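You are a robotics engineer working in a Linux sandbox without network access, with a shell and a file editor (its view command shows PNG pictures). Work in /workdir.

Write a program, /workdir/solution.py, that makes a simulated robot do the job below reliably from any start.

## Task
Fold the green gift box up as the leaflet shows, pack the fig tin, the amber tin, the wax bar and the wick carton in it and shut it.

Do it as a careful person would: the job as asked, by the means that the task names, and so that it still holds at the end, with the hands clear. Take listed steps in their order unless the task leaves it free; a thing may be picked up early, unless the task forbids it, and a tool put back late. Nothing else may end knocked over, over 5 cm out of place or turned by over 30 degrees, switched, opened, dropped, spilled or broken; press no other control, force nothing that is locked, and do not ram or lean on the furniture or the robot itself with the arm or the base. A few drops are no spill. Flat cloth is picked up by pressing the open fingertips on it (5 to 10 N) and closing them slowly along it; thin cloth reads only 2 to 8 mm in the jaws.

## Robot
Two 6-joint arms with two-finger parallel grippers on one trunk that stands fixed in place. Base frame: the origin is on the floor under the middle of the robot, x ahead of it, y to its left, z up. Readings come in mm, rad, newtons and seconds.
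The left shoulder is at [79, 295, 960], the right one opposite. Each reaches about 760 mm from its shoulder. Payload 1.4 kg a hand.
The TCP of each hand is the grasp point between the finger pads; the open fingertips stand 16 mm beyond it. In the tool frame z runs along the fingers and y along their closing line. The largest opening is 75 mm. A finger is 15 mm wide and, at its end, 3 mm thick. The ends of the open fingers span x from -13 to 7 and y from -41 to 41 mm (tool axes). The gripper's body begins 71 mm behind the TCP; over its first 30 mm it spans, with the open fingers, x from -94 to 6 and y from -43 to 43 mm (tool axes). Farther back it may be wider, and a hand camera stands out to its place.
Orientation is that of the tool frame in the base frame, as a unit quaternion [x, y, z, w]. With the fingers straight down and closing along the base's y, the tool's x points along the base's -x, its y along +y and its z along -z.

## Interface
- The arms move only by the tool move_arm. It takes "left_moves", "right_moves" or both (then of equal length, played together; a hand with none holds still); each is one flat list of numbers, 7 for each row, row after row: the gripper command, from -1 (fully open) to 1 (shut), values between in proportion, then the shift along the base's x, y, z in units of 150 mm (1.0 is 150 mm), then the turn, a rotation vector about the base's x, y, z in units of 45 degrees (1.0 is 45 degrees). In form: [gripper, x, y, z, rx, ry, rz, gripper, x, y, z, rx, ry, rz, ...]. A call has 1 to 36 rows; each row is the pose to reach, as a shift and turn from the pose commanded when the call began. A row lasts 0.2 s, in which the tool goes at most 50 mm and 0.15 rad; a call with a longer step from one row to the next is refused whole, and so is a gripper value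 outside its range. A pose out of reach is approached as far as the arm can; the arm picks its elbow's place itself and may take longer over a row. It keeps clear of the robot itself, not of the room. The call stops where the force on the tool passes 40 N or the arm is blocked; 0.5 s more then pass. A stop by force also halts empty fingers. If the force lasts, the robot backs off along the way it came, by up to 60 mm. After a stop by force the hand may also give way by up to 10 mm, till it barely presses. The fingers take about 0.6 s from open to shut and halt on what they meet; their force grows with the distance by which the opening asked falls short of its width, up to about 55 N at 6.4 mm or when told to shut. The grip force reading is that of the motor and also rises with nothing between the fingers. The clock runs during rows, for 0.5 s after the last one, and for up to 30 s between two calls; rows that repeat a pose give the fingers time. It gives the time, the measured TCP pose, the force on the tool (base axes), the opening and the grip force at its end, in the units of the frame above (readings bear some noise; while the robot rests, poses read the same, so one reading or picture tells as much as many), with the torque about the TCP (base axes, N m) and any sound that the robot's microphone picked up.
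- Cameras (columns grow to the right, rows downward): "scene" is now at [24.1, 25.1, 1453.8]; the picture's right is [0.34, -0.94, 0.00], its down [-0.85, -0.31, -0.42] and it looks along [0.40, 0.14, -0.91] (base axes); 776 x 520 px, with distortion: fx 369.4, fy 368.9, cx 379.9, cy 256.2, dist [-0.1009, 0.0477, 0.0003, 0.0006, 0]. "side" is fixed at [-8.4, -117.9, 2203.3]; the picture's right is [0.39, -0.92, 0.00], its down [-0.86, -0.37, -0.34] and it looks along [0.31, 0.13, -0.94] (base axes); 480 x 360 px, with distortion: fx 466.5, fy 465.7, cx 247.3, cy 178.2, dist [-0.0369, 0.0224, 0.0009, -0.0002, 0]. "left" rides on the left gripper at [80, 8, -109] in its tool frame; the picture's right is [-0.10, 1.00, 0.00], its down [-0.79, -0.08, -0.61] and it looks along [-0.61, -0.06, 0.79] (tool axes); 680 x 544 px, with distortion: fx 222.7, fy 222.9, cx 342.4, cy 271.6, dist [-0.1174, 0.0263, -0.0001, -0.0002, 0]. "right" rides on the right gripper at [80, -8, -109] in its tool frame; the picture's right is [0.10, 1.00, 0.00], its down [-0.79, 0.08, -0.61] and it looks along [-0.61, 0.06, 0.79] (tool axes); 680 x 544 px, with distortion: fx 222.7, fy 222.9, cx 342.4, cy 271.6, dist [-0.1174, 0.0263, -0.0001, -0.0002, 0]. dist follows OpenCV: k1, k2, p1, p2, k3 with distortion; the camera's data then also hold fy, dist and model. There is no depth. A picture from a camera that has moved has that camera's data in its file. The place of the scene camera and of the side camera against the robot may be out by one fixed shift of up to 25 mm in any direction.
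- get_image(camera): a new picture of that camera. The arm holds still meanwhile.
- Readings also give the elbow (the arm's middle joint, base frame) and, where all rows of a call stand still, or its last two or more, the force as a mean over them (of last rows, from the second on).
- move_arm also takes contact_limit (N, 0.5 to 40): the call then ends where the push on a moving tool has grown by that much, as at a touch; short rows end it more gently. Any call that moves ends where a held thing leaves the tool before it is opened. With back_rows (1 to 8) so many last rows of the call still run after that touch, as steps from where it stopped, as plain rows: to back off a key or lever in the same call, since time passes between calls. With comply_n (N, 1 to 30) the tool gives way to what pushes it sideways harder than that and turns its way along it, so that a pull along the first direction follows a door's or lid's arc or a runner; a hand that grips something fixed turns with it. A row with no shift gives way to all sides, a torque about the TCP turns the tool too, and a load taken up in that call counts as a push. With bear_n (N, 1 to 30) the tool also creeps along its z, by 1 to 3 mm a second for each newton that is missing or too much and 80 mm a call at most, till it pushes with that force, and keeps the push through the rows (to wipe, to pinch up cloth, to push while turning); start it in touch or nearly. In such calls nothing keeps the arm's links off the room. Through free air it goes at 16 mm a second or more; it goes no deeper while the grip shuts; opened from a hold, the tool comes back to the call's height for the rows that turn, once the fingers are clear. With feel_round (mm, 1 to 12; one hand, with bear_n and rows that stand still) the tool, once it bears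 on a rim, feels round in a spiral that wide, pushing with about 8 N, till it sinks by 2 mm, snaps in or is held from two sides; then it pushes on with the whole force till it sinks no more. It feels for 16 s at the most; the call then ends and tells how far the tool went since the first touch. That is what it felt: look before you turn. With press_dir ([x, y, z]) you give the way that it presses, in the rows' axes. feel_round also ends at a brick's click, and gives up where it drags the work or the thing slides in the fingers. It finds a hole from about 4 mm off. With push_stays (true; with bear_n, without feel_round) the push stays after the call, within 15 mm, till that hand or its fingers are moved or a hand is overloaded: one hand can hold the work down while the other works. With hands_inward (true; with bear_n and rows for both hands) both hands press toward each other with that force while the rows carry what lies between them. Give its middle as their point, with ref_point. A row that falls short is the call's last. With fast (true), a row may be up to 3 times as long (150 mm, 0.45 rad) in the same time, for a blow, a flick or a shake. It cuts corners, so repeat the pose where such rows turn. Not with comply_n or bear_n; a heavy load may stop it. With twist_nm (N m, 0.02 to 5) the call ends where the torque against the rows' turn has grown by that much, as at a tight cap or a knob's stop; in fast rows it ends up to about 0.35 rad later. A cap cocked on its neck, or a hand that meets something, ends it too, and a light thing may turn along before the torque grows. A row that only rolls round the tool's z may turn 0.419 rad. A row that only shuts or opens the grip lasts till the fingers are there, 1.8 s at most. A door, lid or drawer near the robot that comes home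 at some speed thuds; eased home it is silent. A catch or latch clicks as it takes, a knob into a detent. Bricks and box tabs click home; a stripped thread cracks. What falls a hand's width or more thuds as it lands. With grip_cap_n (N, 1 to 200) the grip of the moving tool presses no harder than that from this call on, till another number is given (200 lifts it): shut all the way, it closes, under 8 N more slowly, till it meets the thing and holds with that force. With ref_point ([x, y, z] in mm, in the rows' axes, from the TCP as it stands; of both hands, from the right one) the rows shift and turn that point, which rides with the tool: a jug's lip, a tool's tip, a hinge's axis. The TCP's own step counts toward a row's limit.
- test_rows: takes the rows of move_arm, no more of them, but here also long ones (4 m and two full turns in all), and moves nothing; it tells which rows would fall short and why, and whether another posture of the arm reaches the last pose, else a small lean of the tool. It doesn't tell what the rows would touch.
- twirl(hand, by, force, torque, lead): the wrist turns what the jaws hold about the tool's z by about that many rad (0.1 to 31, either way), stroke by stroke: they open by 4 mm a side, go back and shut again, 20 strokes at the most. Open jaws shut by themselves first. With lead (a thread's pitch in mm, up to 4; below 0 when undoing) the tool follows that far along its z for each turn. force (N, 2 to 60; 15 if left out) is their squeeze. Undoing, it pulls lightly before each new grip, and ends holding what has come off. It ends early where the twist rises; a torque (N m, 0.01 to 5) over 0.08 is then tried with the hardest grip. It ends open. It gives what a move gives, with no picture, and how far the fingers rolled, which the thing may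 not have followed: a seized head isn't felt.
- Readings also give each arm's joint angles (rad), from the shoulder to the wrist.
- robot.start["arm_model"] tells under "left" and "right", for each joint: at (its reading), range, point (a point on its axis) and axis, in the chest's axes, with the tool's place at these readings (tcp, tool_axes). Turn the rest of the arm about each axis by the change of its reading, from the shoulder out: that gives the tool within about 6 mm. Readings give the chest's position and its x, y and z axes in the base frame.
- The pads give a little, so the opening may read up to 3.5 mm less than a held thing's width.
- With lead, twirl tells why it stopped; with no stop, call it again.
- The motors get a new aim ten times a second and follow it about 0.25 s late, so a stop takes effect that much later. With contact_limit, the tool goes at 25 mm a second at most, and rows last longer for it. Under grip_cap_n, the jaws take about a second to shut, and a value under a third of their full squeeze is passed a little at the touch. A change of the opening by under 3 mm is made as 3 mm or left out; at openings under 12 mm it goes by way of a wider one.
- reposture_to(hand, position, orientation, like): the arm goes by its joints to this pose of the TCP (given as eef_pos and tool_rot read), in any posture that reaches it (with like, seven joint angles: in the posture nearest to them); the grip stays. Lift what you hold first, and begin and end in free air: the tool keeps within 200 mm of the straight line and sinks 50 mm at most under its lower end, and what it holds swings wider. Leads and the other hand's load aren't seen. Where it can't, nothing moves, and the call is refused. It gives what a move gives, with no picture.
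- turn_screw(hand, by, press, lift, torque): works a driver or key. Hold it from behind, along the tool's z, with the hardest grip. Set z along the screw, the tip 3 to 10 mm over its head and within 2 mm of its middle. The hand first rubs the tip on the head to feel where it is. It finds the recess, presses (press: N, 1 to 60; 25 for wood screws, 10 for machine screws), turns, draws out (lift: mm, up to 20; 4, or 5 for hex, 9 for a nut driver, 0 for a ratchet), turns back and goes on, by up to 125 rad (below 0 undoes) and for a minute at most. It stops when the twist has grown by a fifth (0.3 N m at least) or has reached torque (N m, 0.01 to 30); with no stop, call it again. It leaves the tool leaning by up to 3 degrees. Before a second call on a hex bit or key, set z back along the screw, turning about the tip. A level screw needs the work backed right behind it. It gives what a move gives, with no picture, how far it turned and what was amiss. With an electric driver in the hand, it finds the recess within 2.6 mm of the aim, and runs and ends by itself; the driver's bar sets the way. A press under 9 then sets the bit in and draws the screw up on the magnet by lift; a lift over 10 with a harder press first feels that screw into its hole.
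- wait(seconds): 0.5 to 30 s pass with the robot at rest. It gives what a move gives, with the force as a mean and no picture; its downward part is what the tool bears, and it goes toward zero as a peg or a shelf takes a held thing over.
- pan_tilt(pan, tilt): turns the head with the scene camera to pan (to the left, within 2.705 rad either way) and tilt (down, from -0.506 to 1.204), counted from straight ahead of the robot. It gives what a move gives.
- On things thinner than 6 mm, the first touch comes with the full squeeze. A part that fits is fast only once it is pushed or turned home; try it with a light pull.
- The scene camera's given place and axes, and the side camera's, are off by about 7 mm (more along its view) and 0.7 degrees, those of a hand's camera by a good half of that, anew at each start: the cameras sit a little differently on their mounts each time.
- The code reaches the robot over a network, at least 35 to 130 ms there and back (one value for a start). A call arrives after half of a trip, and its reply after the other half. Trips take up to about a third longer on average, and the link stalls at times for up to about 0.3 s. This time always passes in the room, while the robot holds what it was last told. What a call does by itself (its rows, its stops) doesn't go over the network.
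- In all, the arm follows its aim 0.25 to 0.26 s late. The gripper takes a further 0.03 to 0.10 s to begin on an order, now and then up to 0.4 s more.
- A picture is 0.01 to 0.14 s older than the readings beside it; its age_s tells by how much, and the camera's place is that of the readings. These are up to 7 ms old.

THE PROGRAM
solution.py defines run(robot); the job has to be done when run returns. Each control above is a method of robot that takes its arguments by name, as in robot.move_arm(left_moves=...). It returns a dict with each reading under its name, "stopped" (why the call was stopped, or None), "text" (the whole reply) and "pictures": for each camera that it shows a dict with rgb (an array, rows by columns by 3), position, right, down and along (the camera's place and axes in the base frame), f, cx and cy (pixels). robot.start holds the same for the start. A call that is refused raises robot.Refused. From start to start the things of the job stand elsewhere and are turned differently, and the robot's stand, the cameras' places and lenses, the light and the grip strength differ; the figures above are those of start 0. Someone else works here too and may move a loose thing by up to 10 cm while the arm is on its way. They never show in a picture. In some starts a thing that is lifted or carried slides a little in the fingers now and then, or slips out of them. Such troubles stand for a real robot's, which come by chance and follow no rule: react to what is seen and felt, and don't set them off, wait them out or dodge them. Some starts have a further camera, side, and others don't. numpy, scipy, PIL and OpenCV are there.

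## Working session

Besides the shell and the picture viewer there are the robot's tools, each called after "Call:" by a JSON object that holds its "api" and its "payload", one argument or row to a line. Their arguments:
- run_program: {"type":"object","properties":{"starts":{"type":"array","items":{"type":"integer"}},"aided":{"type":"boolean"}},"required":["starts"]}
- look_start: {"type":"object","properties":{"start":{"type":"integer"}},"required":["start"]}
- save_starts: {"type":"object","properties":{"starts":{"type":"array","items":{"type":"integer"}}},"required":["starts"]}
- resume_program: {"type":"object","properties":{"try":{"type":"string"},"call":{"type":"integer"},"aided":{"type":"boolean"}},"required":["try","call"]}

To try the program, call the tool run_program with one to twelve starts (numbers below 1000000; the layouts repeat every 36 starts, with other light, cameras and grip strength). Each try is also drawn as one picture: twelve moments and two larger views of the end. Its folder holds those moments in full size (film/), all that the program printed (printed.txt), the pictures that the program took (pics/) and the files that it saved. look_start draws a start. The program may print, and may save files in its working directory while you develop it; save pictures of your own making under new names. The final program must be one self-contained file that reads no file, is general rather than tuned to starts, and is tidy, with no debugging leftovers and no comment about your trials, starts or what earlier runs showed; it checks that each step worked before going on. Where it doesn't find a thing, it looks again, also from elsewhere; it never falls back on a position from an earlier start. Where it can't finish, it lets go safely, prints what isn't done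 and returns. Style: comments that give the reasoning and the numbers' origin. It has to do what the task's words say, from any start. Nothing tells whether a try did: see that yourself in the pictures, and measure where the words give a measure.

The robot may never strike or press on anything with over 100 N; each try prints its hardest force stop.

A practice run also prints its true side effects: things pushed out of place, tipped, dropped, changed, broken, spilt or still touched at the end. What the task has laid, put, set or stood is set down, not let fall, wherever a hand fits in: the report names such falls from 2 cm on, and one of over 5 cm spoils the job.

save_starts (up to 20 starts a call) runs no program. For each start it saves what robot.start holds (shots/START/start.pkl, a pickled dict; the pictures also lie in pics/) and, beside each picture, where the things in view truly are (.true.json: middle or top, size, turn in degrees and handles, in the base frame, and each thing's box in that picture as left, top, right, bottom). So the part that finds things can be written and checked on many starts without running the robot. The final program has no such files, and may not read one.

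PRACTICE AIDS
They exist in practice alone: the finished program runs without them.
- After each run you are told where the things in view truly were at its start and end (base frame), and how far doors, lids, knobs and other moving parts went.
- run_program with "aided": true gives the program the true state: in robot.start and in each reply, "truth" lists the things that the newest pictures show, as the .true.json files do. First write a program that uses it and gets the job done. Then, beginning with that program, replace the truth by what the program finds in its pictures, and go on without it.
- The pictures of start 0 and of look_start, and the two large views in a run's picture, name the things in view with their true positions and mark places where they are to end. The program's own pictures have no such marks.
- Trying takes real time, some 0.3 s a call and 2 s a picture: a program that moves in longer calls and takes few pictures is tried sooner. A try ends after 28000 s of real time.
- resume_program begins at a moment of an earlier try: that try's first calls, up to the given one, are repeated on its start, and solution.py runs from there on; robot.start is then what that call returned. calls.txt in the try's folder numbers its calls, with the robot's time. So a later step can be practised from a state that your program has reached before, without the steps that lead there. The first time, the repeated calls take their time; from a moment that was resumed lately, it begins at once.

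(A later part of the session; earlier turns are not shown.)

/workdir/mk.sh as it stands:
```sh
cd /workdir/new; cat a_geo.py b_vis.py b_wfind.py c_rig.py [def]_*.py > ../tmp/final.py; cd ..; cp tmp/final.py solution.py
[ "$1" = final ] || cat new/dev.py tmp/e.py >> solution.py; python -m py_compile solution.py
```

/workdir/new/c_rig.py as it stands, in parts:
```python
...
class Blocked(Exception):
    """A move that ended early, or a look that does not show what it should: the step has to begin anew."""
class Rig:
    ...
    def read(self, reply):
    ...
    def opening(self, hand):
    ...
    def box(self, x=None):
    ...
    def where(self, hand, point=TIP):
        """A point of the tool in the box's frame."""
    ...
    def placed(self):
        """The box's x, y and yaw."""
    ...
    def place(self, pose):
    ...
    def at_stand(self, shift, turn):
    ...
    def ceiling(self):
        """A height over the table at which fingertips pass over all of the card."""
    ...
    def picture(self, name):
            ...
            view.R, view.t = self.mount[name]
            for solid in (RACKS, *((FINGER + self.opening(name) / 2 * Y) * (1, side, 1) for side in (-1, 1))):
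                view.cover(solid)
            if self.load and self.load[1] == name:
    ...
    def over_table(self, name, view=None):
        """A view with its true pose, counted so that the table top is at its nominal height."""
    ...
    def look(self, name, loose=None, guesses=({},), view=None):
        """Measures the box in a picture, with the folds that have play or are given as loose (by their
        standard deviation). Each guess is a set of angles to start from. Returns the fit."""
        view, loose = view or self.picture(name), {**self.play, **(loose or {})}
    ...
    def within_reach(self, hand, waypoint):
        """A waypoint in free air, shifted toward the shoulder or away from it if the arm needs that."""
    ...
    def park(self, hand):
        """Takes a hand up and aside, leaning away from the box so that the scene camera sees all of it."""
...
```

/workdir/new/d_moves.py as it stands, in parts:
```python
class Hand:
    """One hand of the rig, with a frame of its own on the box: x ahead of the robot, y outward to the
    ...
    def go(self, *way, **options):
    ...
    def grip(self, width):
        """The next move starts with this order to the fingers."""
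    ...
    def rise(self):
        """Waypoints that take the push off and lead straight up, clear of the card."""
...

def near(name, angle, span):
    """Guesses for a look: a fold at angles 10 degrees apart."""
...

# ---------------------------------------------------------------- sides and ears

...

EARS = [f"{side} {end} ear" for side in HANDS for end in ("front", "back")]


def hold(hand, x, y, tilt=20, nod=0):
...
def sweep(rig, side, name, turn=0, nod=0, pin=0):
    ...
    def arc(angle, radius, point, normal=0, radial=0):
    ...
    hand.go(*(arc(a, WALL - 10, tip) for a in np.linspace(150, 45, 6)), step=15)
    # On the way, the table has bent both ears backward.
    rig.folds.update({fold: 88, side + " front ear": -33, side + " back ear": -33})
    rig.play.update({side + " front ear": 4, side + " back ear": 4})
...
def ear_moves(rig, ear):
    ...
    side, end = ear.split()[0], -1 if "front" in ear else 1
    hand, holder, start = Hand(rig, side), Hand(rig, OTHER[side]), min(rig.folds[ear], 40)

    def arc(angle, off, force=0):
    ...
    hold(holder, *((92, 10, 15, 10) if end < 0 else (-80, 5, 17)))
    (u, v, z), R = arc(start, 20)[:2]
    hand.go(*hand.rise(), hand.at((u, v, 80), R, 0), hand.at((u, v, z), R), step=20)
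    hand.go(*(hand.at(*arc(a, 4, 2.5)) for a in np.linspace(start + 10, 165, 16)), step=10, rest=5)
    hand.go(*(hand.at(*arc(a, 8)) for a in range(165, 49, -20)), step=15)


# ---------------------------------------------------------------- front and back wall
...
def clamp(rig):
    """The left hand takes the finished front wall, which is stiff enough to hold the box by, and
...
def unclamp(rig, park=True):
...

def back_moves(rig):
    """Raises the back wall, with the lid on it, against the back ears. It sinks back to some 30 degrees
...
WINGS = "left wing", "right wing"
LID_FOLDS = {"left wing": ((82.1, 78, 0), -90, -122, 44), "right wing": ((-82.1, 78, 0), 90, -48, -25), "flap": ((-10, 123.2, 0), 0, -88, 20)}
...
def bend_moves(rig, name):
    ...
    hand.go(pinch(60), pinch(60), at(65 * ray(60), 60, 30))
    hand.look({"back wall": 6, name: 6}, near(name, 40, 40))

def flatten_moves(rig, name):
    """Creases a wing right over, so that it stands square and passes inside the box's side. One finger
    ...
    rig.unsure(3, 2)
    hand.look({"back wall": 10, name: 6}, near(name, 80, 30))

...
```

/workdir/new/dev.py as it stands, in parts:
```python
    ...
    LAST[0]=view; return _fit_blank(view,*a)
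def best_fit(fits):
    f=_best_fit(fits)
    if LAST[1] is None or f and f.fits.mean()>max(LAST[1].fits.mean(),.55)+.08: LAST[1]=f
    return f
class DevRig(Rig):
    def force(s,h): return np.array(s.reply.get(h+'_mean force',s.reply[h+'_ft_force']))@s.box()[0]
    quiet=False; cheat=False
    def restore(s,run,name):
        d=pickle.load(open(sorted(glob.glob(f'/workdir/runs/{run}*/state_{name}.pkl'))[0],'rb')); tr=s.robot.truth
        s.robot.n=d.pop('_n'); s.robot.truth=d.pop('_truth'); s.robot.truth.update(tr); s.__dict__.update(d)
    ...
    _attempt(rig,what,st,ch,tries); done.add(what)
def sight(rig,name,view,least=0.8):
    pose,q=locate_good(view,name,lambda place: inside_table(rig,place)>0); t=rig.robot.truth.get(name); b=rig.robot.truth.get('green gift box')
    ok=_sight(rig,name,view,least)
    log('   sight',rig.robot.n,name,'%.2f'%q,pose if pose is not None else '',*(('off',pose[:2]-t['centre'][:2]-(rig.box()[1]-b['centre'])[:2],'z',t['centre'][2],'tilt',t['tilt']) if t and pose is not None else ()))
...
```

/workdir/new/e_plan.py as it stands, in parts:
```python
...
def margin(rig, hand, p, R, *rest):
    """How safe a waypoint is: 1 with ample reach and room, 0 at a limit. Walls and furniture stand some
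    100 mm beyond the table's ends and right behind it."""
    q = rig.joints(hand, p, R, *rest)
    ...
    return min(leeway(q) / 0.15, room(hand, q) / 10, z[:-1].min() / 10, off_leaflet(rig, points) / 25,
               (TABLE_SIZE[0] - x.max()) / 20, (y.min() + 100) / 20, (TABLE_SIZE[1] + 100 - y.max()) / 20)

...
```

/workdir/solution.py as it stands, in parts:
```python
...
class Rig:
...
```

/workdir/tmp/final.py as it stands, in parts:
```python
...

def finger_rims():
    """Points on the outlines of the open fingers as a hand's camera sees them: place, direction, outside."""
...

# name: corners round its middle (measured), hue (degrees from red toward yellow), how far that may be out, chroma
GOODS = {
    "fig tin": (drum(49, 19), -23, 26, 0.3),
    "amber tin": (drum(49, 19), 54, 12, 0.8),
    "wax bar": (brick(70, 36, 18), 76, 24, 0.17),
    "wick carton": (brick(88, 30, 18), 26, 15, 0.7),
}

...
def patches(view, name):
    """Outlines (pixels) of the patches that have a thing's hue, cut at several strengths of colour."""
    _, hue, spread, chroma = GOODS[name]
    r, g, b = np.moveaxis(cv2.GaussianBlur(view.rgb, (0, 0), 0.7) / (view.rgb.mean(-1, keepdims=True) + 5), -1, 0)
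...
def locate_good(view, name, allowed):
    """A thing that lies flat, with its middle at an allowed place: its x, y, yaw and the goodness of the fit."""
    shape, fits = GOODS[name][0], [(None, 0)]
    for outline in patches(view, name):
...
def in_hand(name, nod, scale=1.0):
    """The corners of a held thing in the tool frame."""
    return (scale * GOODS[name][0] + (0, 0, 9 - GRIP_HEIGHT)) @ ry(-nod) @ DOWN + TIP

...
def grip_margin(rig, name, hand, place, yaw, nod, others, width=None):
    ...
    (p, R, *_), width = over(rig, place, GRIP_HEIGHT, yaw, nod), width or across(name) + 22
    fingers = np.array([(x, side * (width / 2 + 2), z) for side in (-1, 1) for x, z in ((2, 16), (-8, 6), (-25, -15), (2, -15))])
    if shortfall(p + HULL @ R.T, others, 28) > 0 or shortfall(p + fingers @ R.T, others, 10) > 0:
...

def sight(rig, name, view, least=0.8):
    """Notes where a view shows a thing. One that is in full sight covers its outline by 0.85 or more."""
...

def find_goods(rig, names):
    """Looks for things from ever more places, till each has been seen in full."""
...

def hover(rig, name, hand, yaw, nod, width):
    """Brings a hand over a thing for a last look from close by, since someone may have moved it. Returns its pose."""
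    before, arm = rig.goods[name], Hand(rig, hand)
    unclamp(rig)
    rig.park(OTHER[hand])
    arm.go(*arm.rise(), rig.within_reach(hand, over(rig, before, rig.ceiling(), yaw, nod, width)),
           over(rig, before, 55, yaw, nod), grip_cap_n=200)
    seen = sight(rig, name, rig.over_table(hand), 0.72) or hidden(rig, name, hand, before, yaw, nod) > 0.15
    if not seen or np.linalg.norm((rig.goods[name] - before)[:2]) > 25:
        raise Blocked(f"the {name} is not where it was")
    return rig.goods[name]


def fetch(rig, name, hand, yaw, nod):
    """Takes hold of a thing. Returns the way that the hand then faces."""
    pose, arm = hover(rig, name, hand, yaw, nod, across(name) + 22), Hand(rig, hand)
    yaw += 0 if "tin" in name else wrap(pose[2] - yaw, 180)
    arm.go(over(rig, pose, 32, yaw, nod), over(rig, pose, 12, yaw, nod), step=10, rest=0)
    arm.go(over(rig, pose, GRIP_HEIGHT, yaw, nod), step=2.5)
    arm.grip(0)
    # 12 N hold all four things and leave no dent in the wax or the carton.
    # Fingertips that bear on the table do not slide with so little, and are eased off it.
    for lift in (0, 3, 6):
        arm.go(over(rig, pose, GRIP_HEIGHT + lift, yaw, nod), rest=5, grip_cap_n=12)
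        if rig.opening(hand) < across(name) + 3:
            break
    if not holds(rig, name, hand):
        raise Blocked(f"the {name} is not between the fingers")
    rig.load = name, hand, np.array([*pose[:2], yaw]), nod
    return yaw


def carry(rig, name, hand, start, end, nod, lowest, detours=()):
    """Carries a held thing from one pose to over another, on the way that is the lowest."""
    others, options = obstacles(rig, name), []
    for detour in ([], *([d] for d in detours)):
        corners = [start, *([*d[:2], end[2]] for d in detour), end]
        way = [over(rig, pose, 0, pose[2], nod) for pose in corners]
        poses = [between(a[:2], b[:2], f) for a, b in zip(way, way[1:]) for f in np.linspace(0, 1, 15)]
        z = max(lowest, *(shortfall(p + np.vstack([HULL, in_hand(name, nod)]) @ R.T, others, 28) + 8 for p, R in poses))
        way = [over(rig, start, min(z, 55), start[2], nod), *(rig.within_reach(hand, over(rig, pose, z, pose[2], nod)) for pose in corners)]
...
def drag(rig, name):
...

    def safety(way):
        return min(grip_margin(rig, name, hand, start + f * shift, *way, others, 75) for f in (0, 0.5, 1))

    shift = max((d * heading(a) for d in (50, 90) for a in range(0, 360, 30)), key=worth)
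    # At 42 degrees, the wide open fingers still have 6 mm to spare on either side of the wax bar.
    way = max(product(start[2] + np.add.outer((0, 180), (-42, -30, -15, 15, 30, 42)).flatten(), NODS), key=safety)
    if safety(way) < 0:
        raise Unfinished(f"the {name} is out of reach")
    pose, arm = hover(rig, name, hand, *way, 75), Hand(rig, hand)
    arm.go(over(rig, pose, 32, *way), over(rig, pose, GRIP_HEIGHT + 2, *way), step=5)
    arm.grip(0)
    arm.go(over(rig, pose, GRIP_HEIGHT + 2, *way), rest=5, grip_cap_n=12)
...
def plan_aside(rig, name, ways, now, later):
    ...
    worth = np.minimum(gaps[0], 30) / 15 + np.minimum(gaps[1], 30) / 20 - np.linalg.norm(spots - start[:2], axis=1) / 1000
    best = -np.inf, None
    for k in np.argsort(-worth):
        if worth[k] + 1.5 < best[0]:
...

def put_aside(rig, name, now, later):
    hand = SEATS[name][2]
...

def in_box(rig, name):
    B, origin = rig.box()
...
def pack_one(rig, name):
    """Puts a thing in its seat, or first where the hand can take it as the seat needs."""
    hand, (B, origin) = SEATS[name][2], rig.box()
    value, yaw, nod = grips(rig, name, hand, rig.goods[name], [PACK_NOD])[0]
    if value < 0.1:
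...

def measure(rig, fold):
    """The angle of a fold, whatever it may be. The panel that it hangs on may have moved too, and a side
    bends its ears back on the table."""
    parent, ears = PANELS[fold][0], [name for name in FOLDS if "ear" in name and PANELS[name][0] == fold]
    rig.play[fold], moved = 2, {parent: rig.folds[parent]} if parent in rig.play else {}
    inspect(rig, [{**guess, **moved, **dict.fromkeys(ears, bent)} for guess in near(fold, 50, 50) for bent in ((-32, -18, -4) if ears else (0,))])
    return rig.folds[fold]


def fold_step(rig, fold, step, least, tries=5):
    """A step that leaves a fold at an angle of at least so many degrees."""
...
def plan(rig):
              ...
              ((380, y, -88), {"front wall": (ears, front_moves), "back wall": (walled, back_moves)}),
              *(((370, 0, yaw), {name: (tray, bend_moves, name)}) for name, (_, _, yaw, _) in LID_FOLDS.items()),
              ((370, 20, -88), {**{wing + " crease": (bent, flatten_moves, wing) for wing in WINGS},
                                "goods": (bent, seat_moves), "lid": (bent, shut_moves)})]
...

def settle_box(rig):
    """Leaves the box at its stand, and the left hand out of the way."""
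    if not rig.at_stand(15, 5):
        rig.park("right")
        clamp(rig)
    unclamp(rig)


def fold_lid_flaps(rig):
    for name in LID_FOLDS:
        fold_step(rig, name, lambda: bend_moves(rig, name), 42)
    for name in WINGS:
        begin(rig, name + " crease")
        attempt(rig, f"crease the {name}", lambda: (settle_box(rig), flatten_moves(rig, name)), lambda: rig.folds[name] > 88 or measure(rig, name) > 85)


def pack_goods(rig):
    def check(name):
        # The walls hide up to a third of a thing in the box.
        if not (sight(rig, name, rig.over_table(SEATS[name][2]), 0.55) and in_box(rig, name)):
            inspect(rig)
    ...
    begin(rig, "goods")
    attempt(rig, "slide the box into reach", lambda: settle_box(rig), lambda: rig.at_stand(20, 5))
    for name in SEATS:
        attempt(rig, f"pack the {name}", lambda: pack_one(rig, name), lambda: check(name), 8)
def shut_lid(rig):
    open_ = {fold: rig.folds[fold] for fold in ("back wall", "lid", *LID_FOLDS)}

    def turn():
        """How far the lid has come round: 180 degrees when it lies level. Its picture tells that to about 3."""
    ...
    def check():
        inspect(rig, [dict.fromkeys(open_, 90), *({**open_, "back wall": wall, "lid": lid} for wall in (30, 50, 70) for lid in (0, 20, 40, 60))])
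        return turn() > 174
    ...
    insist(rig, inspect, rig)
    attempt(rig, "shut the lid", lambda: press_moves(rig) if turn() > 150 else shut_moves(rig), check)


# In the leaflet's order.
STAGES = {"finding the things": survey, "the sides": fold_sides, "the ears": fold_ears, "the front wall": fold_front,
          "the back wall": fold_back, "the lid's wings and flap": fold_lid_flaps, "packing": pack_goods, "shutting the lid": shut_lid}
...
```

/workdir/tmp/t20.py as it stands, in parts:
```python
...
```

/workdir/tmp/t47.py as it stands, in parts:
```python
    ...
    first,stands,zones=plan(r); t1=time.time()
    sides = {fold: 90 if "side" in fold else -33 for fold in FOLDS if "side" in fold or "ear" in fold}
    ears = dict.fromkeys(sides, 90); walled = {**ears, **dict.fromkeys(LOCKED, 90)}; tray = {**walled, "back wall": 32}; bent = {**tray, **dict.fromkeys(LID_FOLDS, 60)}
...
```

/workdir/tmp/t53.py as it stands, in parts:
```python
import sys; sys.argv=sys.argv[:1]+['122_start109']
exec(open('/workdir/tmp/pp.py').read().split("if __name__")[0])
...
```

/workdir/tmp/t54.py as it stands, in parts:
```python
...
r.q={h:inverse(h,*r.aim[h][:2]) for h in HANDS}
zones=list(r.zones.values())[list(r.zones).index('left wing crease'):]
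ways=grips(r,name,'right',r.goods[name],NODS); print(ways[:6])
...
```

```bash
cd /workdir && cp -r new old3 && cat > tmp/e1.py <<'EOF'
import sys; sys.path.insert(0,'tmp'); from ed import *
block('b_vis','def best_fit(fits):','def finger_rims','''def best_fit(fits):
    """Of fits in the order of their likelihood, the first that is about as good as any. Green on green
    shows little, so a few points' lead is no reason to believe in the unexpected."""
    fits = [fit for fit in fits if fit and len(fit.fits) >= 40]
    scores = [fit.fits.sum() - 0.7 * (~fit.fits).sum() for fit in fits]
    return next((fit for fit, score in zip(fits, scores) if score > max(scores) - 4), None)


''')
sub('c_rig','Each guess is a set of angles to start from. Returns the fit.','Each guess is a set of angles to start from, the likeliest first. Returns the fit.')
block('d_moves','def near(name, angle, span):','# ---------------------------------------------------------------- sides and ears','''def near(name, angle, low, high):
    """Guesses for a look: a fold at angles 10 degrees apart, beginning with the one that is expected."""
    return [{name: a} for a in sorted(range(low, high + 1, 10), key=lambda a: abs(a - angle))]


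''')
sub('d_moves','near(name, 40, 40)','near(name, 60, 0, 80)')
sub('d_moves','near(name, 80, 30)','near(name, 80, 50, 110)')
sub('d_moves','''    hand, holder, start = Hand(rig, side), Hand(rig, OTHER[side]), min(rig.folds[ear], 40)
''','''    hand, holder = Hand(rig, side), Hand(rig, OTHER[side])
''')
sub('d_moves','''    (u, v, z), R = arc(start, 20)[:2]
''','''    # The finger comes down beyond the farthest that an ear can stand out.
    (u, v, z), R = arc(SPLAY, 20)[:2]
''')
sub('d_moves','np.linspace(start + 10, 165, 16)','np.linspace(SPLAY + 10, 165, 16)')
sub('d_moves','''range(165, 49, -20)), step=15)
''','''range(165, 49, -20)), step=15)
    rig.folds[ear] = 90
''')
sub('d_moves','''for end in ("front", "back")]
''','''for end in ("front", "back")]
SPLAY = -33                      # while a side is swept up, the table bends its ears back by so much
''')
sub('d_moves','''    # On the way, the table has bent both ears backward.
    rig.folds.update({fold: 88, side + " front ear": -33, side + " back ear": -33})''','''    rig.folds.update({fold: 88, side + " front ear": SPLAY, side + " back ear": SPLAY})''')
sub('f_steps','90 if "side" in fold else -33 for','90 if "side" in fold else SPLAY for')
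block('f_steps','def measure(rig, fold):','def fold_step','''def measure(rig, fold):
    """The angle of a fold, whatever it may be. The panel that it hangs on may have moved too, and so may a side's ears."""
    parent, ears = PANELS[fold][0], [ear for ear in EARS if PANELS[ear][0] == fold]
    rig.play[fold], moved = 2, {parent: rig.folds[parent]} if parent in rig.play else {}
    inspect(rig, [{**guess, **moved, **dict.fromkeys(ears, bent)} for guess in near(fold, rig.folds[fold], -30 * (fold in EARS), 100)
                  for bent in ((SPLAY, -18, -4) if ears else (0,))])
    return rig.folds[fold]


''')
sub('f_steps','''    for name in WINGS:
        begin(rig, name + " crease")
        attempt(rig, f"crease the {name}", lambda: (settle_box(rig), flatten_moves(rig, name)), lambda: rig.folds[name] > 88 or measure(rig, name) > 85)''',
'''    for name in WINGS:
        begin(rig, name + " crease")
        # A wing stands edge-on to the scene camera, so it is the hand's last look that counts.
        attempt(rig, f"crease the {name}", lambda: (settle_box(rig), flatten_moves(rig, name)), lambda: rig.folds[name] > 86 or inspect(rig))''')
sub('e_plan','''0 at a limit. Walls and furniture stand some
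    100 mm beyond the table's ends and right behind it."""''','''0 at a limit. Walls stand some 100 mm
    beyond the table's ends and right behind it, and a low cabinet 80 mm to its right."""''')
sub('e_plan','(y.min() + 100) / 20,','(y + np.where(z < 100, 80, 100)).min() / 20,')
sub('f_steps','''              *(((370, 0, yaw), {name''','''              *(((370, y - 20, yaw), {name''')
sub('f_steps','''              ((370, 20, -88), {**{wing''','''              ((370, y, -88), {**{wing''')

# goods
sub('b_wfind','''# name: corners round its middle (measured), hue (degrees from red toward yellow), how far that may be out, chroma
GOODS = {
    "fig tin": (drum(49, 19), -23, 26, 0.3),
    "amber tin": (drum(49, 19), 54, 12, 0.8),
    "wax bar": (brick(70, 36, 18), 76, 24, 0.17),
    "wick carton": (brick(88, 30, 18), 26, 15, 0.7),
}''','''# The goods as measured in the pictures: their corners round their middles, as they lie;
# their hue (degrees from red toward yellow), how far that may be out, and their chroma.
GOODS = {"fig tin": drum(49, 19), "amber tin": drum(49, 19), "wax bar": brick(70, 36, 18), "wick carton": brick(88, 30, 18)}
COLOURS = {"fig tin": (-23, 26, 0.3), "amber tin": (54, 12, 0.8), "wax bar": (76, 24, 0.17), "wick carton": (26, 15, 0.7)}''')
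sub('b_wfind','_, hue, spread, chroma = GOODS[name]','hue, spread, chroma = COLOURS[name]')
for f in ('b_wfind','f_steps'):
    s=open(f'new/{f}.py').read().replace('GOODS[name][0]','GOODS[name]'); open(f'new/{f}.py','w').write(s)
sub('f_steps','(0, 0, 9 - GRIP_HEIGHT)','(0, 0, GOODS[name][:, 2].max() - GRIP_HEIGHT)')
sub('f_steps','for x, z in ((2, 16), (-8, 6), (-25, -15), (2, -15))])','''
                        for x, z in ((2, 16), (-8, 6), (-16, -4), (-25, -15), (-33, -25), (2, -15))])''')
sub('f_steps','for side in (-1, 1) \n','for side in (-1, 1)\n')
block('f_steps','def sight(rig, name, view, least=0.8):','def find_goods','''def sight(rig, name, view, least=0.8, radius=np.inf):
    """Notes where a view shows a thing, within a radius of where it was. One that is in full sight covers
    its outline by 0.85 or more."""
    known, others = rig.goods.get(name, np.zeros(3))[:2], [pose[:2] for other, pose in rig.goods.items() if other != name]
    pose, goodness = locate_good(view, name, lambda place: inside_table(rig, place) > 8 and np.linalg.norm(place - known) < radius
                                 and all(np.linalg.norm(place - other) > 22 for other in others if least < 0.8))
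    if goodness > least:
        # From afar, a shift of under 20 mm may be the view's own error, and the last close look holds.
        if np.linalg.norm(view.t - (*pose[:2], TABLE)) > 250 and np.linalg.norm(pose[:2] - known) < 20:
            pose[:2] = known
        rig.goods[name] = pose
    return goodness > least


''')
block('f_steps','def hover(rig','def carry','''def hover(rig, name, hand, yaw, nod, width):
    """Brings a hand over a thing for a last look from close by, since someone may have moved it. Returns its pose."""
    before, arm = rig.goods[name], Hand(rig, hand)
    unclamp(rig)
    rig.park(OTHER[hand])
    arm.go(*arm.rise(), rig.within_reach(hand, over(rig, before, rig.ceiling(), yaw, nod, width)),
           over(rig, before, 55, yaw, nod), grip_cap_n=200)
    view = rig.over_table(hand)
    if "tin" not in name and not sight(rig, name, view):
        # A bar that has slipped from the fingers may have come to lie on another side.
        shape, GOODS[name] = GOODS[name], GOODS[name][:, [0, 2, 1]]
        if sight(rig, name, view, 0.88):
            raise Blocked(f"the {name} lies on another side")
        GOODS[name] = shape
    seen = sight(rig, name, view, 0.72) or hidden(rig, name, hand, before, yaw, nod) > 0.15
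    if not seen or np.linalg.norm((rig.goods[name] - before)[:2]) > 25:
        raise Blocked(f"the {name} is not where it was")
    return rig.goods[name]


def fetch(rig, name, hand, yaw, nod):
    """Takes hold of a thing. Returns the way that the hand then faces."""
    pose, arm = hover(rig, name, hand, yaw, nod, across(name) + 22), Hand(rig, hand)
    yaw += 0 if "tin" in name else wrap(pose[2] - yaw, 180)
    if min(margin(rig, hand, *over(rig, pose, z, yaw, nod)) for z in (GRIP_HEIGHT, 55)) < -0.1:
        raise Blocked(f"the {name} has to be taken in another way")
    arm.go(over(rig, pose, 32, yaw, nod), over(rig, pose, 12, yaw, nod), step=10, rest=0)
    arm.go(over(rig, pose, GRIP_HEIGHT, yaw, nod), step=2.5)
    arm.grip(0)
    # 12 N hold all four things and leave no dent in the wax or the carton.
    # Fingertips that bear on the table do not slide with so little, and are eased off it.
    for lift in (0, 3, 6):
        arm.go(over(rig, pose, GRIP_HEIGHT + lift, yaw, nod), rest=5, grip_cap_n=12)
        if rig.opening(hand) < across(name) + 3:
            break
    if not holds(rig, name, hand):
        raise Blocked(f"the {name} is not between the fingers")
    rig.load = name, hand, np.array([*pose[:2], yaw]), nod
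    return yaw


''')
block('f_steps','    def safety(way):','    arm.go(over(rig, pose, 32, *way)','''    def safety(way):
        return min(grip_margin(rig, name, hand, pose + way[0] * heading(start[2]), *way[1:], np.vstack([others, top_rim(name, pose)]), 75)
                   for pose in (start, start + shift / 2, start + shift))

    shift = max((d * heading(a) for d in (50, 90) for a in range(0, 360, 30)), key=worth)
    # Askew by up to 42 degrees, the wide open fingers pass on either side of a bar, if off its middle.
    along, *way = max(product((0, -10, 10, -20, 20), start[2] + np.add.outer((0, 180), (-42, -30, -15, 15, 30, 42)).flatten(), NODS), key=safety)
    if safety((along, *way)) < 0:
        raise Unfinished(f"the {name} is out of reach")
    pose, arm = hover(rig, name, hand, *way, 75) + along * heading(start[2]), Hand(rig, hand)
''')
sub('f_steps','''    best = -np.inf, None
    for k in np.argsort(-worth):''','''    best = -1, None
    for k in np.argsort(-worth):''')
block('f_steps','def put_aside(rig','def in_box','''def give_way(rig, name):
    """Slides the box away from a thing that lies too close to it to be taken well."""
    here, stand, rehearsal = rig.placed(), rig.stand, Rehearsal(rig.placed(), rig.folds, clamp)
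    loose = [other for other in GOODS if not in_box(rig, other)]

    def worth(pose):
        rig.place(pose)
        gap = min(clearance(other, rig.goods[other], swept(rig.folds, here, pose)) for other in loose)
        return min(grips(rig, name, SEATS[name][2], rig.goods[name], (0, PACK_NOD))[0][0], 2 * rehearsal.margin(rig, pose),
                   gap / 5) - np.linalg.norm(pose - here) / 500

    rig.stand = max([here, *(here + d * heading(a) for d in (50, 100) for a in range(0, 360, 45))], key=worth)
    rig.place(here)
    try:
        settle_box(rig)
    finally:
        rig.stand = stand


def put_aside(rig, name, now, later):
    hand = SEATS[name][2]
    if rig.locked and grips(rig, name, hand, rig.goods[name], NODS)[0][0] < 0.3:
        give_way(rig, name)
    ways = grips(rig, name, hand, rig.goods[name], NODS)
    if ways[0][0] <= 0:
        return drag(rig, name)
    yaw, nod, pose = plan_aside(rig, name, ways, now, later)
    yaw = fetch(rig, name, hand, yaw, nod)
    carry(rig, name, hand, [*rig.goods[name][:2], yaw], pose, nod, 25)
    set_down(rig, name, hand, pose, nod, 16)


''')
block('f_steps','def settle_box(rig):','def fold_lid_flaps','')
sub('d_moves','def back_moves(rig):','''def settle_box(rig):
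    """Leaves the box at its stand, and the left hand out of the way."""
    if not rig.at_stand(15, 5):
        rig.park("right")
        clamp(rig)
    unclamp(rig)


def back_moves(rig):''')
sub('f_steps','''    hand, (B, origin) = SEATS[name][2], rig.box()
    value, yaw, nod = grips''','''    settle_box(rig)
    hand, (B, origin) = SEATS[name][2], rig.box()
    value, yaw, nod = grips''')
sub('f_steps','''    attempt(rig, "slide the box into reach", lambda: settle_box(rig), lambda: rig.at_stand(20, 5))
''','')
sub('f_steps','rig.over_table(SEATS[name][2]), 0.55) and','rig.over_table(SEATS[name][2]), 0.55, 30) and')
sub('f_steps','''        inspect(rig, [dict.fromkeys(open_, 90), *({**open_''','''        inspect(rig, [shut, *({**shut, wing: 0} for wing in WINGS),
                      *({**open_''')
sub('f_steps','''("back wall", "lid", *LID_FOLDS)}
''','''("back wall", "lid", *LID_FOLDS)}
    shut = dict.fromkeys(open_, 90)
''')
sub('f_steps','''else shut_moves(rig), check)
''','''else shut_moves(rig), check)
    for wing in WINGS:
        if rig.folds[wing] < 45:
            raise Unfinished(f"the lid is down, but its {wing} has stayed outside")
''')
EOF
python tmp/e1.py && sed -i 's/^def sight(rig,name,view,least=0.8):/def sight(rig,name,view,least=0.8,radius=np.inf):/; s/ok=_sight(rig,name,view,least)/ok=_sight(rig,name,view,least,radius)/' new/dev.py && sh mk.sh && python tmp/names.py | grep -v "unused local"; cd tmp; python t47.py 122_start73 122_start105 122_start50 122_start58 121_start44 121_start36
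```

```text
unused globals ['run']
stored never loaded set()
methods unused {'__init__'}
loaded never stored {'fits'}
start73 25s [340 -316] [420  0  0]0.7 . [430  0  6]. [420  0  0]. [430  0 -6]. [430 80 -82]. . [ 400  40 -122]. [380 -20 -54]0.9 [380 20 -88]. [390  0 -76]. [390 20 -76]0.9 [420 20 -76]. [390 80 -76].
start105 9s [144 -292] [400  0  0]. . . . . [380 100 -88]. . [ 370  60 -122]. [320 20 -48]0.9 [370 60 -88]. [300 40 -82]. [310 80 -82]. [300 80 -82]. [310 100 -82].
start50 8s [200 -460] [360 -40 -6]. [400 -60  0]. [390 -80  6]. 0.9 [390 -60  0]. [380 20 -88]. . [ 370  0 -122]. [350 -20 -48]. [370  0 -88]. [350 20 -88]. . . .
start58 2s [196 -388] [400 -40  0]. . . . . [380 20 -88]. . [ 370  0 -122]. [340 -40 -48]. [370  0 -88]. [340 20 -88]0.9 . . .
start44 10s [196 -508] [350 -60 -12]. [380 -80 -6]. [ 380 -120  6]. [380 -60 -6]-0.3 [380 -80 -6]. [380 20 -88]. . [ 370  0 -122]. [350 -20 -48]. [370  0 -88]. [360 20 -88]. . . .
start36 5s [268 -344] [390  0  0]. . . . . [380 40 -88]. . [ 370  0 -122]. [350 -20 -48]. [370  0 -88]. [350 40 -76]0.8 . . .
```

```bash
cd /workdir/tmp && cat > t55.py <<'EOF'
from t20 import *
import solution as S, time
def dry(r):
    r.parked=set(HANDS); r.clamped=False; r.q={h:inverse(h,*r.aim[h][:2]) for h in HANDS}
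    def mv(ways,**k):
        for h,way in ways.items():
            r.parked-={h}
            rows=r.sample({h:way},25,.12)[h]
            w=rows[-1]; print('  ',h,w[0]+w[1]@TIP,w[2],'%.1f'%min(margin(r,h,*x) for x in rows)); r.aim[h]=w
    r.move=mv; r.pose=lambda h,x=None: r.aim[h][:2]; r.over_table=lambda *a: None; r.look=lambda *a,**k: None; r.picture=lambda *a: None
S.sight=lambda *a: True; S.holds=lambda *a: True; S.overhang=lambda *a: 4
for run,n,name in (('122_start109','313','amber tin'),('122_start73','293','amber tin'),('122_start105','367','wick carton')):
    r=load(run,n); dry(r); r.opening=lambda h: across(name); print(run,r.placed(),r.goods[name]); t=time.time()
    zones=list(r.zones.values())[list(r.zones).index('left wing crease'):]
    put_aside(r,name,zones[0],np.vstack(zones)) if 'tin' in name else pack_one(r,name)
    print('%.0fs'%(time.time()-t),r.placed(),r.goods[name])
EOF
python t55.py
```

```text
122_start109 [385 -1 -89] [469 -243 165]
   left [384 62 821] 36.0 3.1
   left [384 62 763] 36.0 3.5
   left [384 62 763] 0.0 4.3
   left [384 162 763] 0.0 4.4
   left [384 162 763] 24.0 4.4
   left [383 205 821] 24.0 4.1
   left [358 225 903] 24.0 2.8
   right [469 -243 796] 71.0 3.7
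   right [469 -243 753] 71.0 4.0
   right [469 -243 744] 71.0 3.9
   right [469 -243 744] 0.0 3.9
   right [600 -180 776] 0.0 1.8
   right [600 -180 755] 0.0 1.9
   right [600 -180 744] 0.0 2.1
   right [600 -180 745] 65.0 2.1
   right [600 -180 811] 65.0 1.2
1s [385 99 -89] [600 -180 15]
122_start73 [379 -3 -89] [402 -263 0]
   left [378 60 822] 36.0 3.1
   left [378 60 764] 36.0 3.6
   left [378 60 764] 0.0 4.3
   left [448 131 764] 0.0 3.6
   left [448 131 764] 24.0 3.6
   left [447 174 822] 24.0 2.9
   left [358 225 912] 24.0 2.5
   right [402 -263 797] 71.0 3.0
   right [402 -263 754] 71.0 2.8
   right [402 -263 745] 71.0 2.8
   right [402 -263 745] 0.0 2.8
   right [480 -260 767] 0.0 2.9
   right [480 -260 756] 0.0 4.2
   right [480 -260 745] 0.0 3.7
   right [480 -260 746] 65.0 4.1
   right [480 -260 812] 65.0 4.2
1s [450 68 -89] [480 -260 -15]
122_start105 [308 80 -82] [198 342 83]
   left [198 342 795] 75.0 1.8
   left [201 362 745] 75.0 0.7
   left [201 362 745] 0.0 0.7
   left [291 362 745] 0.0 1.9
   left [291 362 745] 75.0 2.5
   left [291 362 810] 75.0 2.4
1s [308 80 -82] [291 362 83]
```

Call:
{"api": "run_program", "payload": {
  "starts": [58,50,73,109,105,59,60,61,62,63,64,65],
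  "aided": true
}}

```text
start 58: the program ran to its end; ended at 779 s after 402 calls; force stops 0; side effects: none; picture: runs/123_start58/film.png
truly, at the start (base frame, mm): green gift box middle [306.0, 27.0, 741.0], turned -98.0 degrees; fig tin middle [315.0, -177.0, 749.0], turned 168.0 degrees; green gift box inside top [308.0, 27.0, 742.0], turned -98.0 degrees; amber tin middle [424.0, -188.0, 749.0], turned 153.0 degrees; wax bar middle [254.0, 294.0, 749.0], turned 92.0 degrees; wick carton middle [406.0, 245.0, 749.0], turned -48.0 degrees; green gift box left side middle [322.0, 136.0, 741.0], turned to -0.0 degrees (shut 90.0, open 0.0); green gift box left front ear middle [231.0, 149.0, 741.0], turned to -0.0 degrees (shut 90.0, open 0.0); green gift box left back ear middle [410.0, 124.0, 741.0], turned to 0.0 degrees (shut 90.0, open 0.0); green gift box front wall middle [217.0, 40.0, 741.0], turned to -0.0 degrees (shut 90.0, open 0.0); green gift box wall top middle [190.0, 43.0, 741.0], turned to -0.0 degrees (shut 90.0, open 0.0); green gift box inner wall middle [164.0, 47.0, 741.0], turned to -0.0 degrees (shut 90.0, open 0.0); green gift box back wall middle [395.0, 14.0, 741.0], turned to -0.0 degrees (shut 90.0, open 0.0); kettle lid middle [555.0, -735.0, 1015.0], turned to -0.0 degrees (shut 0.0, open 82.0); kettle switch middle [457.0, -787.0, 838.0], turned to 0.0 degrees (shut 0.0, open 14.0); green gift box left lid wing middle [497.0, 101.0, 741.0], turned to 0.0 degrees (shut 90.0, open 0.0)
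truly, at the end (base frame, mm): green gift box middle [339.0, 12.0, 741.0], turned -180.0 degrees; fig tin middle [296.0, 38.0, 752.0], turned 153.0 degrees; green gift box inside top [339.0, 11.0, 742.0], turned -180.0 degrees; amber tin middle [297.0, -21.0, 752.0], turned 102.0 degrees; wax bar middle [390.0, 18.0, 751.0], turned -90.0 degrees; wick carton middle [345.0, 8.0, 751.0], turned -88.0 degrees; green gift box wall top middle [339.0, 75.0, 790.0], turned to 87.8 degrees (shut 90.0, open 0.0); green gift box front wall middle [339.0, 78.0, 766.0], turned to 89.4 degrees (shut 90.0, open 0.0); green gift box left front ear middle [396.0, 75.0, 766.0], turned to 89.6 degrees (shut 90.0, open 0.0); green gift box inner wall middle [339.0, 72.0, 766.0], turned to 91.4 degrees (shut 90.0, open 0.0); green gift box lid flap middle [339.0, 68.0, 766.0], turned to 85.6 degrees (shut 90.0, open 0.0); green gift box right front ear middle [282.0, 75.0, 766.0], turned to 89.6 degrees (shut 90.0, open 0.0); green gift box back wall middle [339.0, -54.0, 766.0], turned to 87.7 degrees (shut 90.0, open 0.0); green gift box left back ear middle [399.0, -50.0, 766.0], turned to 90.7 degrees (shut 90.0, open 0.0); green gift box right back ear middle [279.0, -50.0, 765.0], turned to 90.4 degrees (shut 90.0, open 0.0); green gift box lid middle [339.0, 6.0, 788.0], turned to 94.2 degrees (shut 90.0, open 0.0)
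truly, parts that move: green gift box left side turns from 90 (shut) to 0 (open) degrees: -0 at the start, -0 to 161 on the way, 89.6 at the end; green gift box left front ear turns from 90 (shut) to 0 (open) degrees: -0 at the start, -75.7 to 172 on the way, 89.6 at the end; green gift box left back ear turns from 90 (shut) to 0 (open) degrees: 0 at the start, -75.6 to 171.9 on the way, 90.7 at the end; green gift box front wall turns from 90 (shut) to 0 (open) degrees: -0 at the start, -0 to 90.6 on the way, 89.4 at the end; green gift box wall top turns from 90 (shut) to 0 (open) degrees: -0 at the start, -0 to 99.5 on the way, 87.8 at the end; green gift box inner wall turns from 90 (shut) to 0 (open) degrees: -0 at the start, -0 to 109.4 on the way, 91.4 at the end; green gift box back wall turns from 90 (shut) to 0 (open) degrees: -0 at the start, -0.2 to 90.7 on the way, 87.7 at the end; kettle lid turns from 0 (shut) to 82 (open) degrees: -0 at the start, -0 to -0 on the way, -0 at the end
put the amber tin aside: the amber tin is not where it was

start 50: the program ran to its end; ended at 864 s after 431 calls; force stops 0; side effects: none; picture: runs/123_start50/film.png
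truly, at the start (base frame, mm): green gift box middle [351.0, -99.0, 741.0], turned -70.0 degrees; fig tin middle [404.0, -367.0, 749.0], turned -159.0 degrees; green gift box inside top [352.0, -99.0, 742.0], turned -70.0 degrees; amber tin middle [526.0, -246.0, 749.0], turned 140.0 degrees; wax bar middle [364.0, 99.0, 749.0], turned -137.0 degrees; wick carton middle [289.0, 230.0, 749.0], turned 80.0 degrees; green gift box left side middle [312.0, 5.0, 741.0], turned to -0.0 degrees (shut 90.0, open 0.0); green gift box right side middle [389.0, -203.0, 741.0], turned to -0.0 degrees (shut 90.0, open 0.0); green gift box right front ear middle [303.0, -234.0, 741.0], turned to -0.0 degrees (shut 90.0, open 0.0); green gift box left back ear middle [396.0, 35.0, 741.0], turned to 0.0 degrees (shut 90.0, open 0.0); green gift box left front ear middle [226.0, -27.0, 741.0], turned to -0.0 degrees (shut 90.0, open 0.0); green gift box right back ear middle [473.0, -171.0, 741.0], turned to 0.0 degrees (shut 90.0, open 0.0); green gift box left lid wing middle [483.0, 57.0, 741.0], turned to 0.0 degrees (shut 90.0, open 0.0); green gift box front wall middle [266.0, -130.0, 741.0], turned to -0.0 degrees (shut 90.0, open 0.0); green gift box back wall middle [435.0, -68.0, 741.0], turned to -0.0 degrees (shut 90.0, open 0.0); green gift box wall top middle [241.0, -140.0, 741.0], turned to -0.0 degrees (shut 90.0, open 0.0)
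truly, at the end (base frame, mm): green gift box middle [342.0, 22.0, 741.0], turned -177.0 degrees; fig tin middle [300.0, 44.0, 752.0], turned -171.0 degrees; green gift box inside top [342.0, 21.0, 742.0], turned -177.0 degrees; amber tin middle [301.0, -12.0, 752.0], turned 125.0 degrees; wax bar middle [389.0, 24.0, 751.0], turned 92.0 degrees; wick carton middle [346.0, 22.0, 751.0], turned 93.0 degrees; green gift box wall top middle [339.0, 85.0, 790.0], turned to 89.9 degrees (shut 90.0, open 0.0); green gift box front wall middle [339.0, 88.0, 766.0], turned to 89.4 degrees (shut 90.0, open 0.0); green gift box inner wall middle [339.0, 82.0, 766.0], turned to 89.2 degrees (shut 90.0, open 0.0); green gift box left front ear middle [396.0, 87.0, 765.0], turned to 89.6 degrees (shut 90.0, open 0.0); green gift box lid flap middle [339.0, 78.0, 764.0], turned to 84.8 degrees (shut 90.0, open 0.0); green gift box right front ear middle [282.0, 82.0, 766.0], turned to 89.6 degrees (shut 90.0, open 0.0); green gift box back wall middle [345.0, -45.0, 766.0], turned to 87.6 degrees (shut 90.0, open 0.0); green gift box right back ear middle [285.0, -44.0, 765.0], turned to 89.4 degrees (shut 90.0, open 0.0); green gift box left back ear middle [404.0, -38.0, 765.0], turned to 89.5 degrees (shut 90.0, open 0.0); green gift box lid middle [342.0, 16.0, 787.0], turned to 94.9 degrees (shut 90.0, open 0.0)
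truly, parts that move: green gift box left side turns from 90 (shut) to 0 (open) degrees: -0 at the start, -0 to 161 on the way, 90.4 at the end; green gift box right side turns from 90 (shut) to 0 (open) degrees: -0 at the start, -0 to 150.7 on the way, 89.6 at the end; green gift box right front ear turns from 90 (shut) to 0 (open) degrees: -0 at the start, -36.7 to 172 on the way, 89.6 at the end; green gift box left back ear turns from 90 (shut) to 0 (open) degrees: 0 at the start, -75.8 to 169.9 on the way, 89.5 at the end; green gift box left front ear turns from 90 (shut) to 0 (open) degrees: -0 at the start, -75.8 to 172 on the way, 89.6 at the end; green gift box right back ear turns from 90 (shut) to 0 (open) degrees: 0 at the start, -36.7 to 166.5 on the way, 89.4 at the end; green gift box left lid wing turns from 90 (shut) to 0 (open) degrees: 0 at the start, 0 to 172 on the way, 95.9 at the end; green gift box front wall turns from 90 (shut) to 0 (open) degrees: -0 at the start, -0 to 90.6 on the way, 89.4 at the end

start 73: the program ran to its end; ended at 1216 s after 651 calls; force stops 0; side effects: none; picture: runs/123_start73/film.png
truly, at the start (base frame, mm): green gift box middle [501.0, 145.0, 741.0], turned 93.0 degrees; fig tin middle [377.0, -121.0, 749.0], turned 73.0 degrees; green gift box inside top [499.0, 145.0, 742.0], turned 93.0 degrees; amber tin middle [640.0, -79.0, 749.0], turned 173.0 degrees; wax bar middle [594.0, 451.0, 749.0], turned 24.0 degrees; wick carton middle [465.0, 368.0, 749.0], turned -61.0 degrees; green gift box right lid wing middle [317.0, 237.0, 741.0], turned to 0.0 degrees (shut 90.0, open 0.0); green gift box right back ear middle [406.0, 251.0, 741.0], turned to 0.0 degrees (shut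 90.0, open 0.0); green gift box lid middle [325.0, 137.0, 741.0], turned to -0.0 degrees (shut 90.0, open 0.0); green gift box lid flap middle [244.0, 133.0, 741.0], turned to -0.0 degrees (shut 90.0, open 0.0); green gift box back wall middle [411.0, 141.0, 741.0], turned to 0.0 degrees (shut 90.0, open 0.0); green gift box right side middle [495.0, 256.0, 741.0], turned to -0.0 degrees (shut 90.0, open 0.0); green gift box left lid wing middle [327.0, 36.0, 741.0], turned to 0.0 degrees (shut 90.0, open 0.0); green gift box left back ear middle [417.0, 31.0, 741.0], turned to 0.0 degrees (shut 90.0, open 0.0); green gift box right front ear middle [587.0, 260.0, 741.0], turned to -0.0 degrees (shut 90.0, open 0.0); green gift box left side middle [506.0, 35.0, 741.0], turned to -0.0 degrees (shut 90.0, open 0.0)
truly, at the end (base frame, mm): green gift box middle [417.0, -64.0, 741.0], turned -159.0 degrees; fig tin middle [369.0, -58.0, 752.0], turned 147.0 degrees; green gift box inside top [418.0, -65.0, 742.0], turned -159.0 degrees; amber tin middle [572.0, -93.0, 749.0], turned 85.0 degrees; wax bar middle [594.0, 451.0, 749.0], turned 24.0 degrees; wick carton middle [446.0, 407.0, 749.0], turned 16.0 degrees; green gift box right lid wing middle [400.0, -248.0, 797.0], turned to 93.4 degrees (shut 90.0, open 0.0); green gift box right back ear middle [384.0, -144.0, 765.0], turned to 88.3 degrees (shut 90.0, open 0.0); green gift box lid middle [477.0, -222.0, 778.0], turned to -1.3 degrees (shut 90.0, open 0.0); green gift box lid flap middle [499.0, -282.0, 818.0], turned to 54.5 degrees (shut 90.0, open 0.0); green gift box right side middle [337.0, -94.0, 766.0], turned to 91.5 degrees (shut 90.0, open 0.0); green gift box back wall middle [448.0, -147.0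, 750.0], turned to 20.4 degrees (shut 90.0, open 0.0); green gift box left lid wing middle [551.0, -191.0, 796.0], turned to 96.2 degrees (shut 90.0, open 0.0); green gift box left back ear middle [495.0, -102.0, 765.0], turned to 89.7 degrees (shut 90.0, open 0.0); green gift box right front ear middle [342.0, -25.0, 765.0], turned to 89.6 degrees (shut 90.0, open 0.0); green gift box wall top middle [395.0, -5.0, 790.0], turned to 85.8 degrees (shut 90.0, open 0.0)
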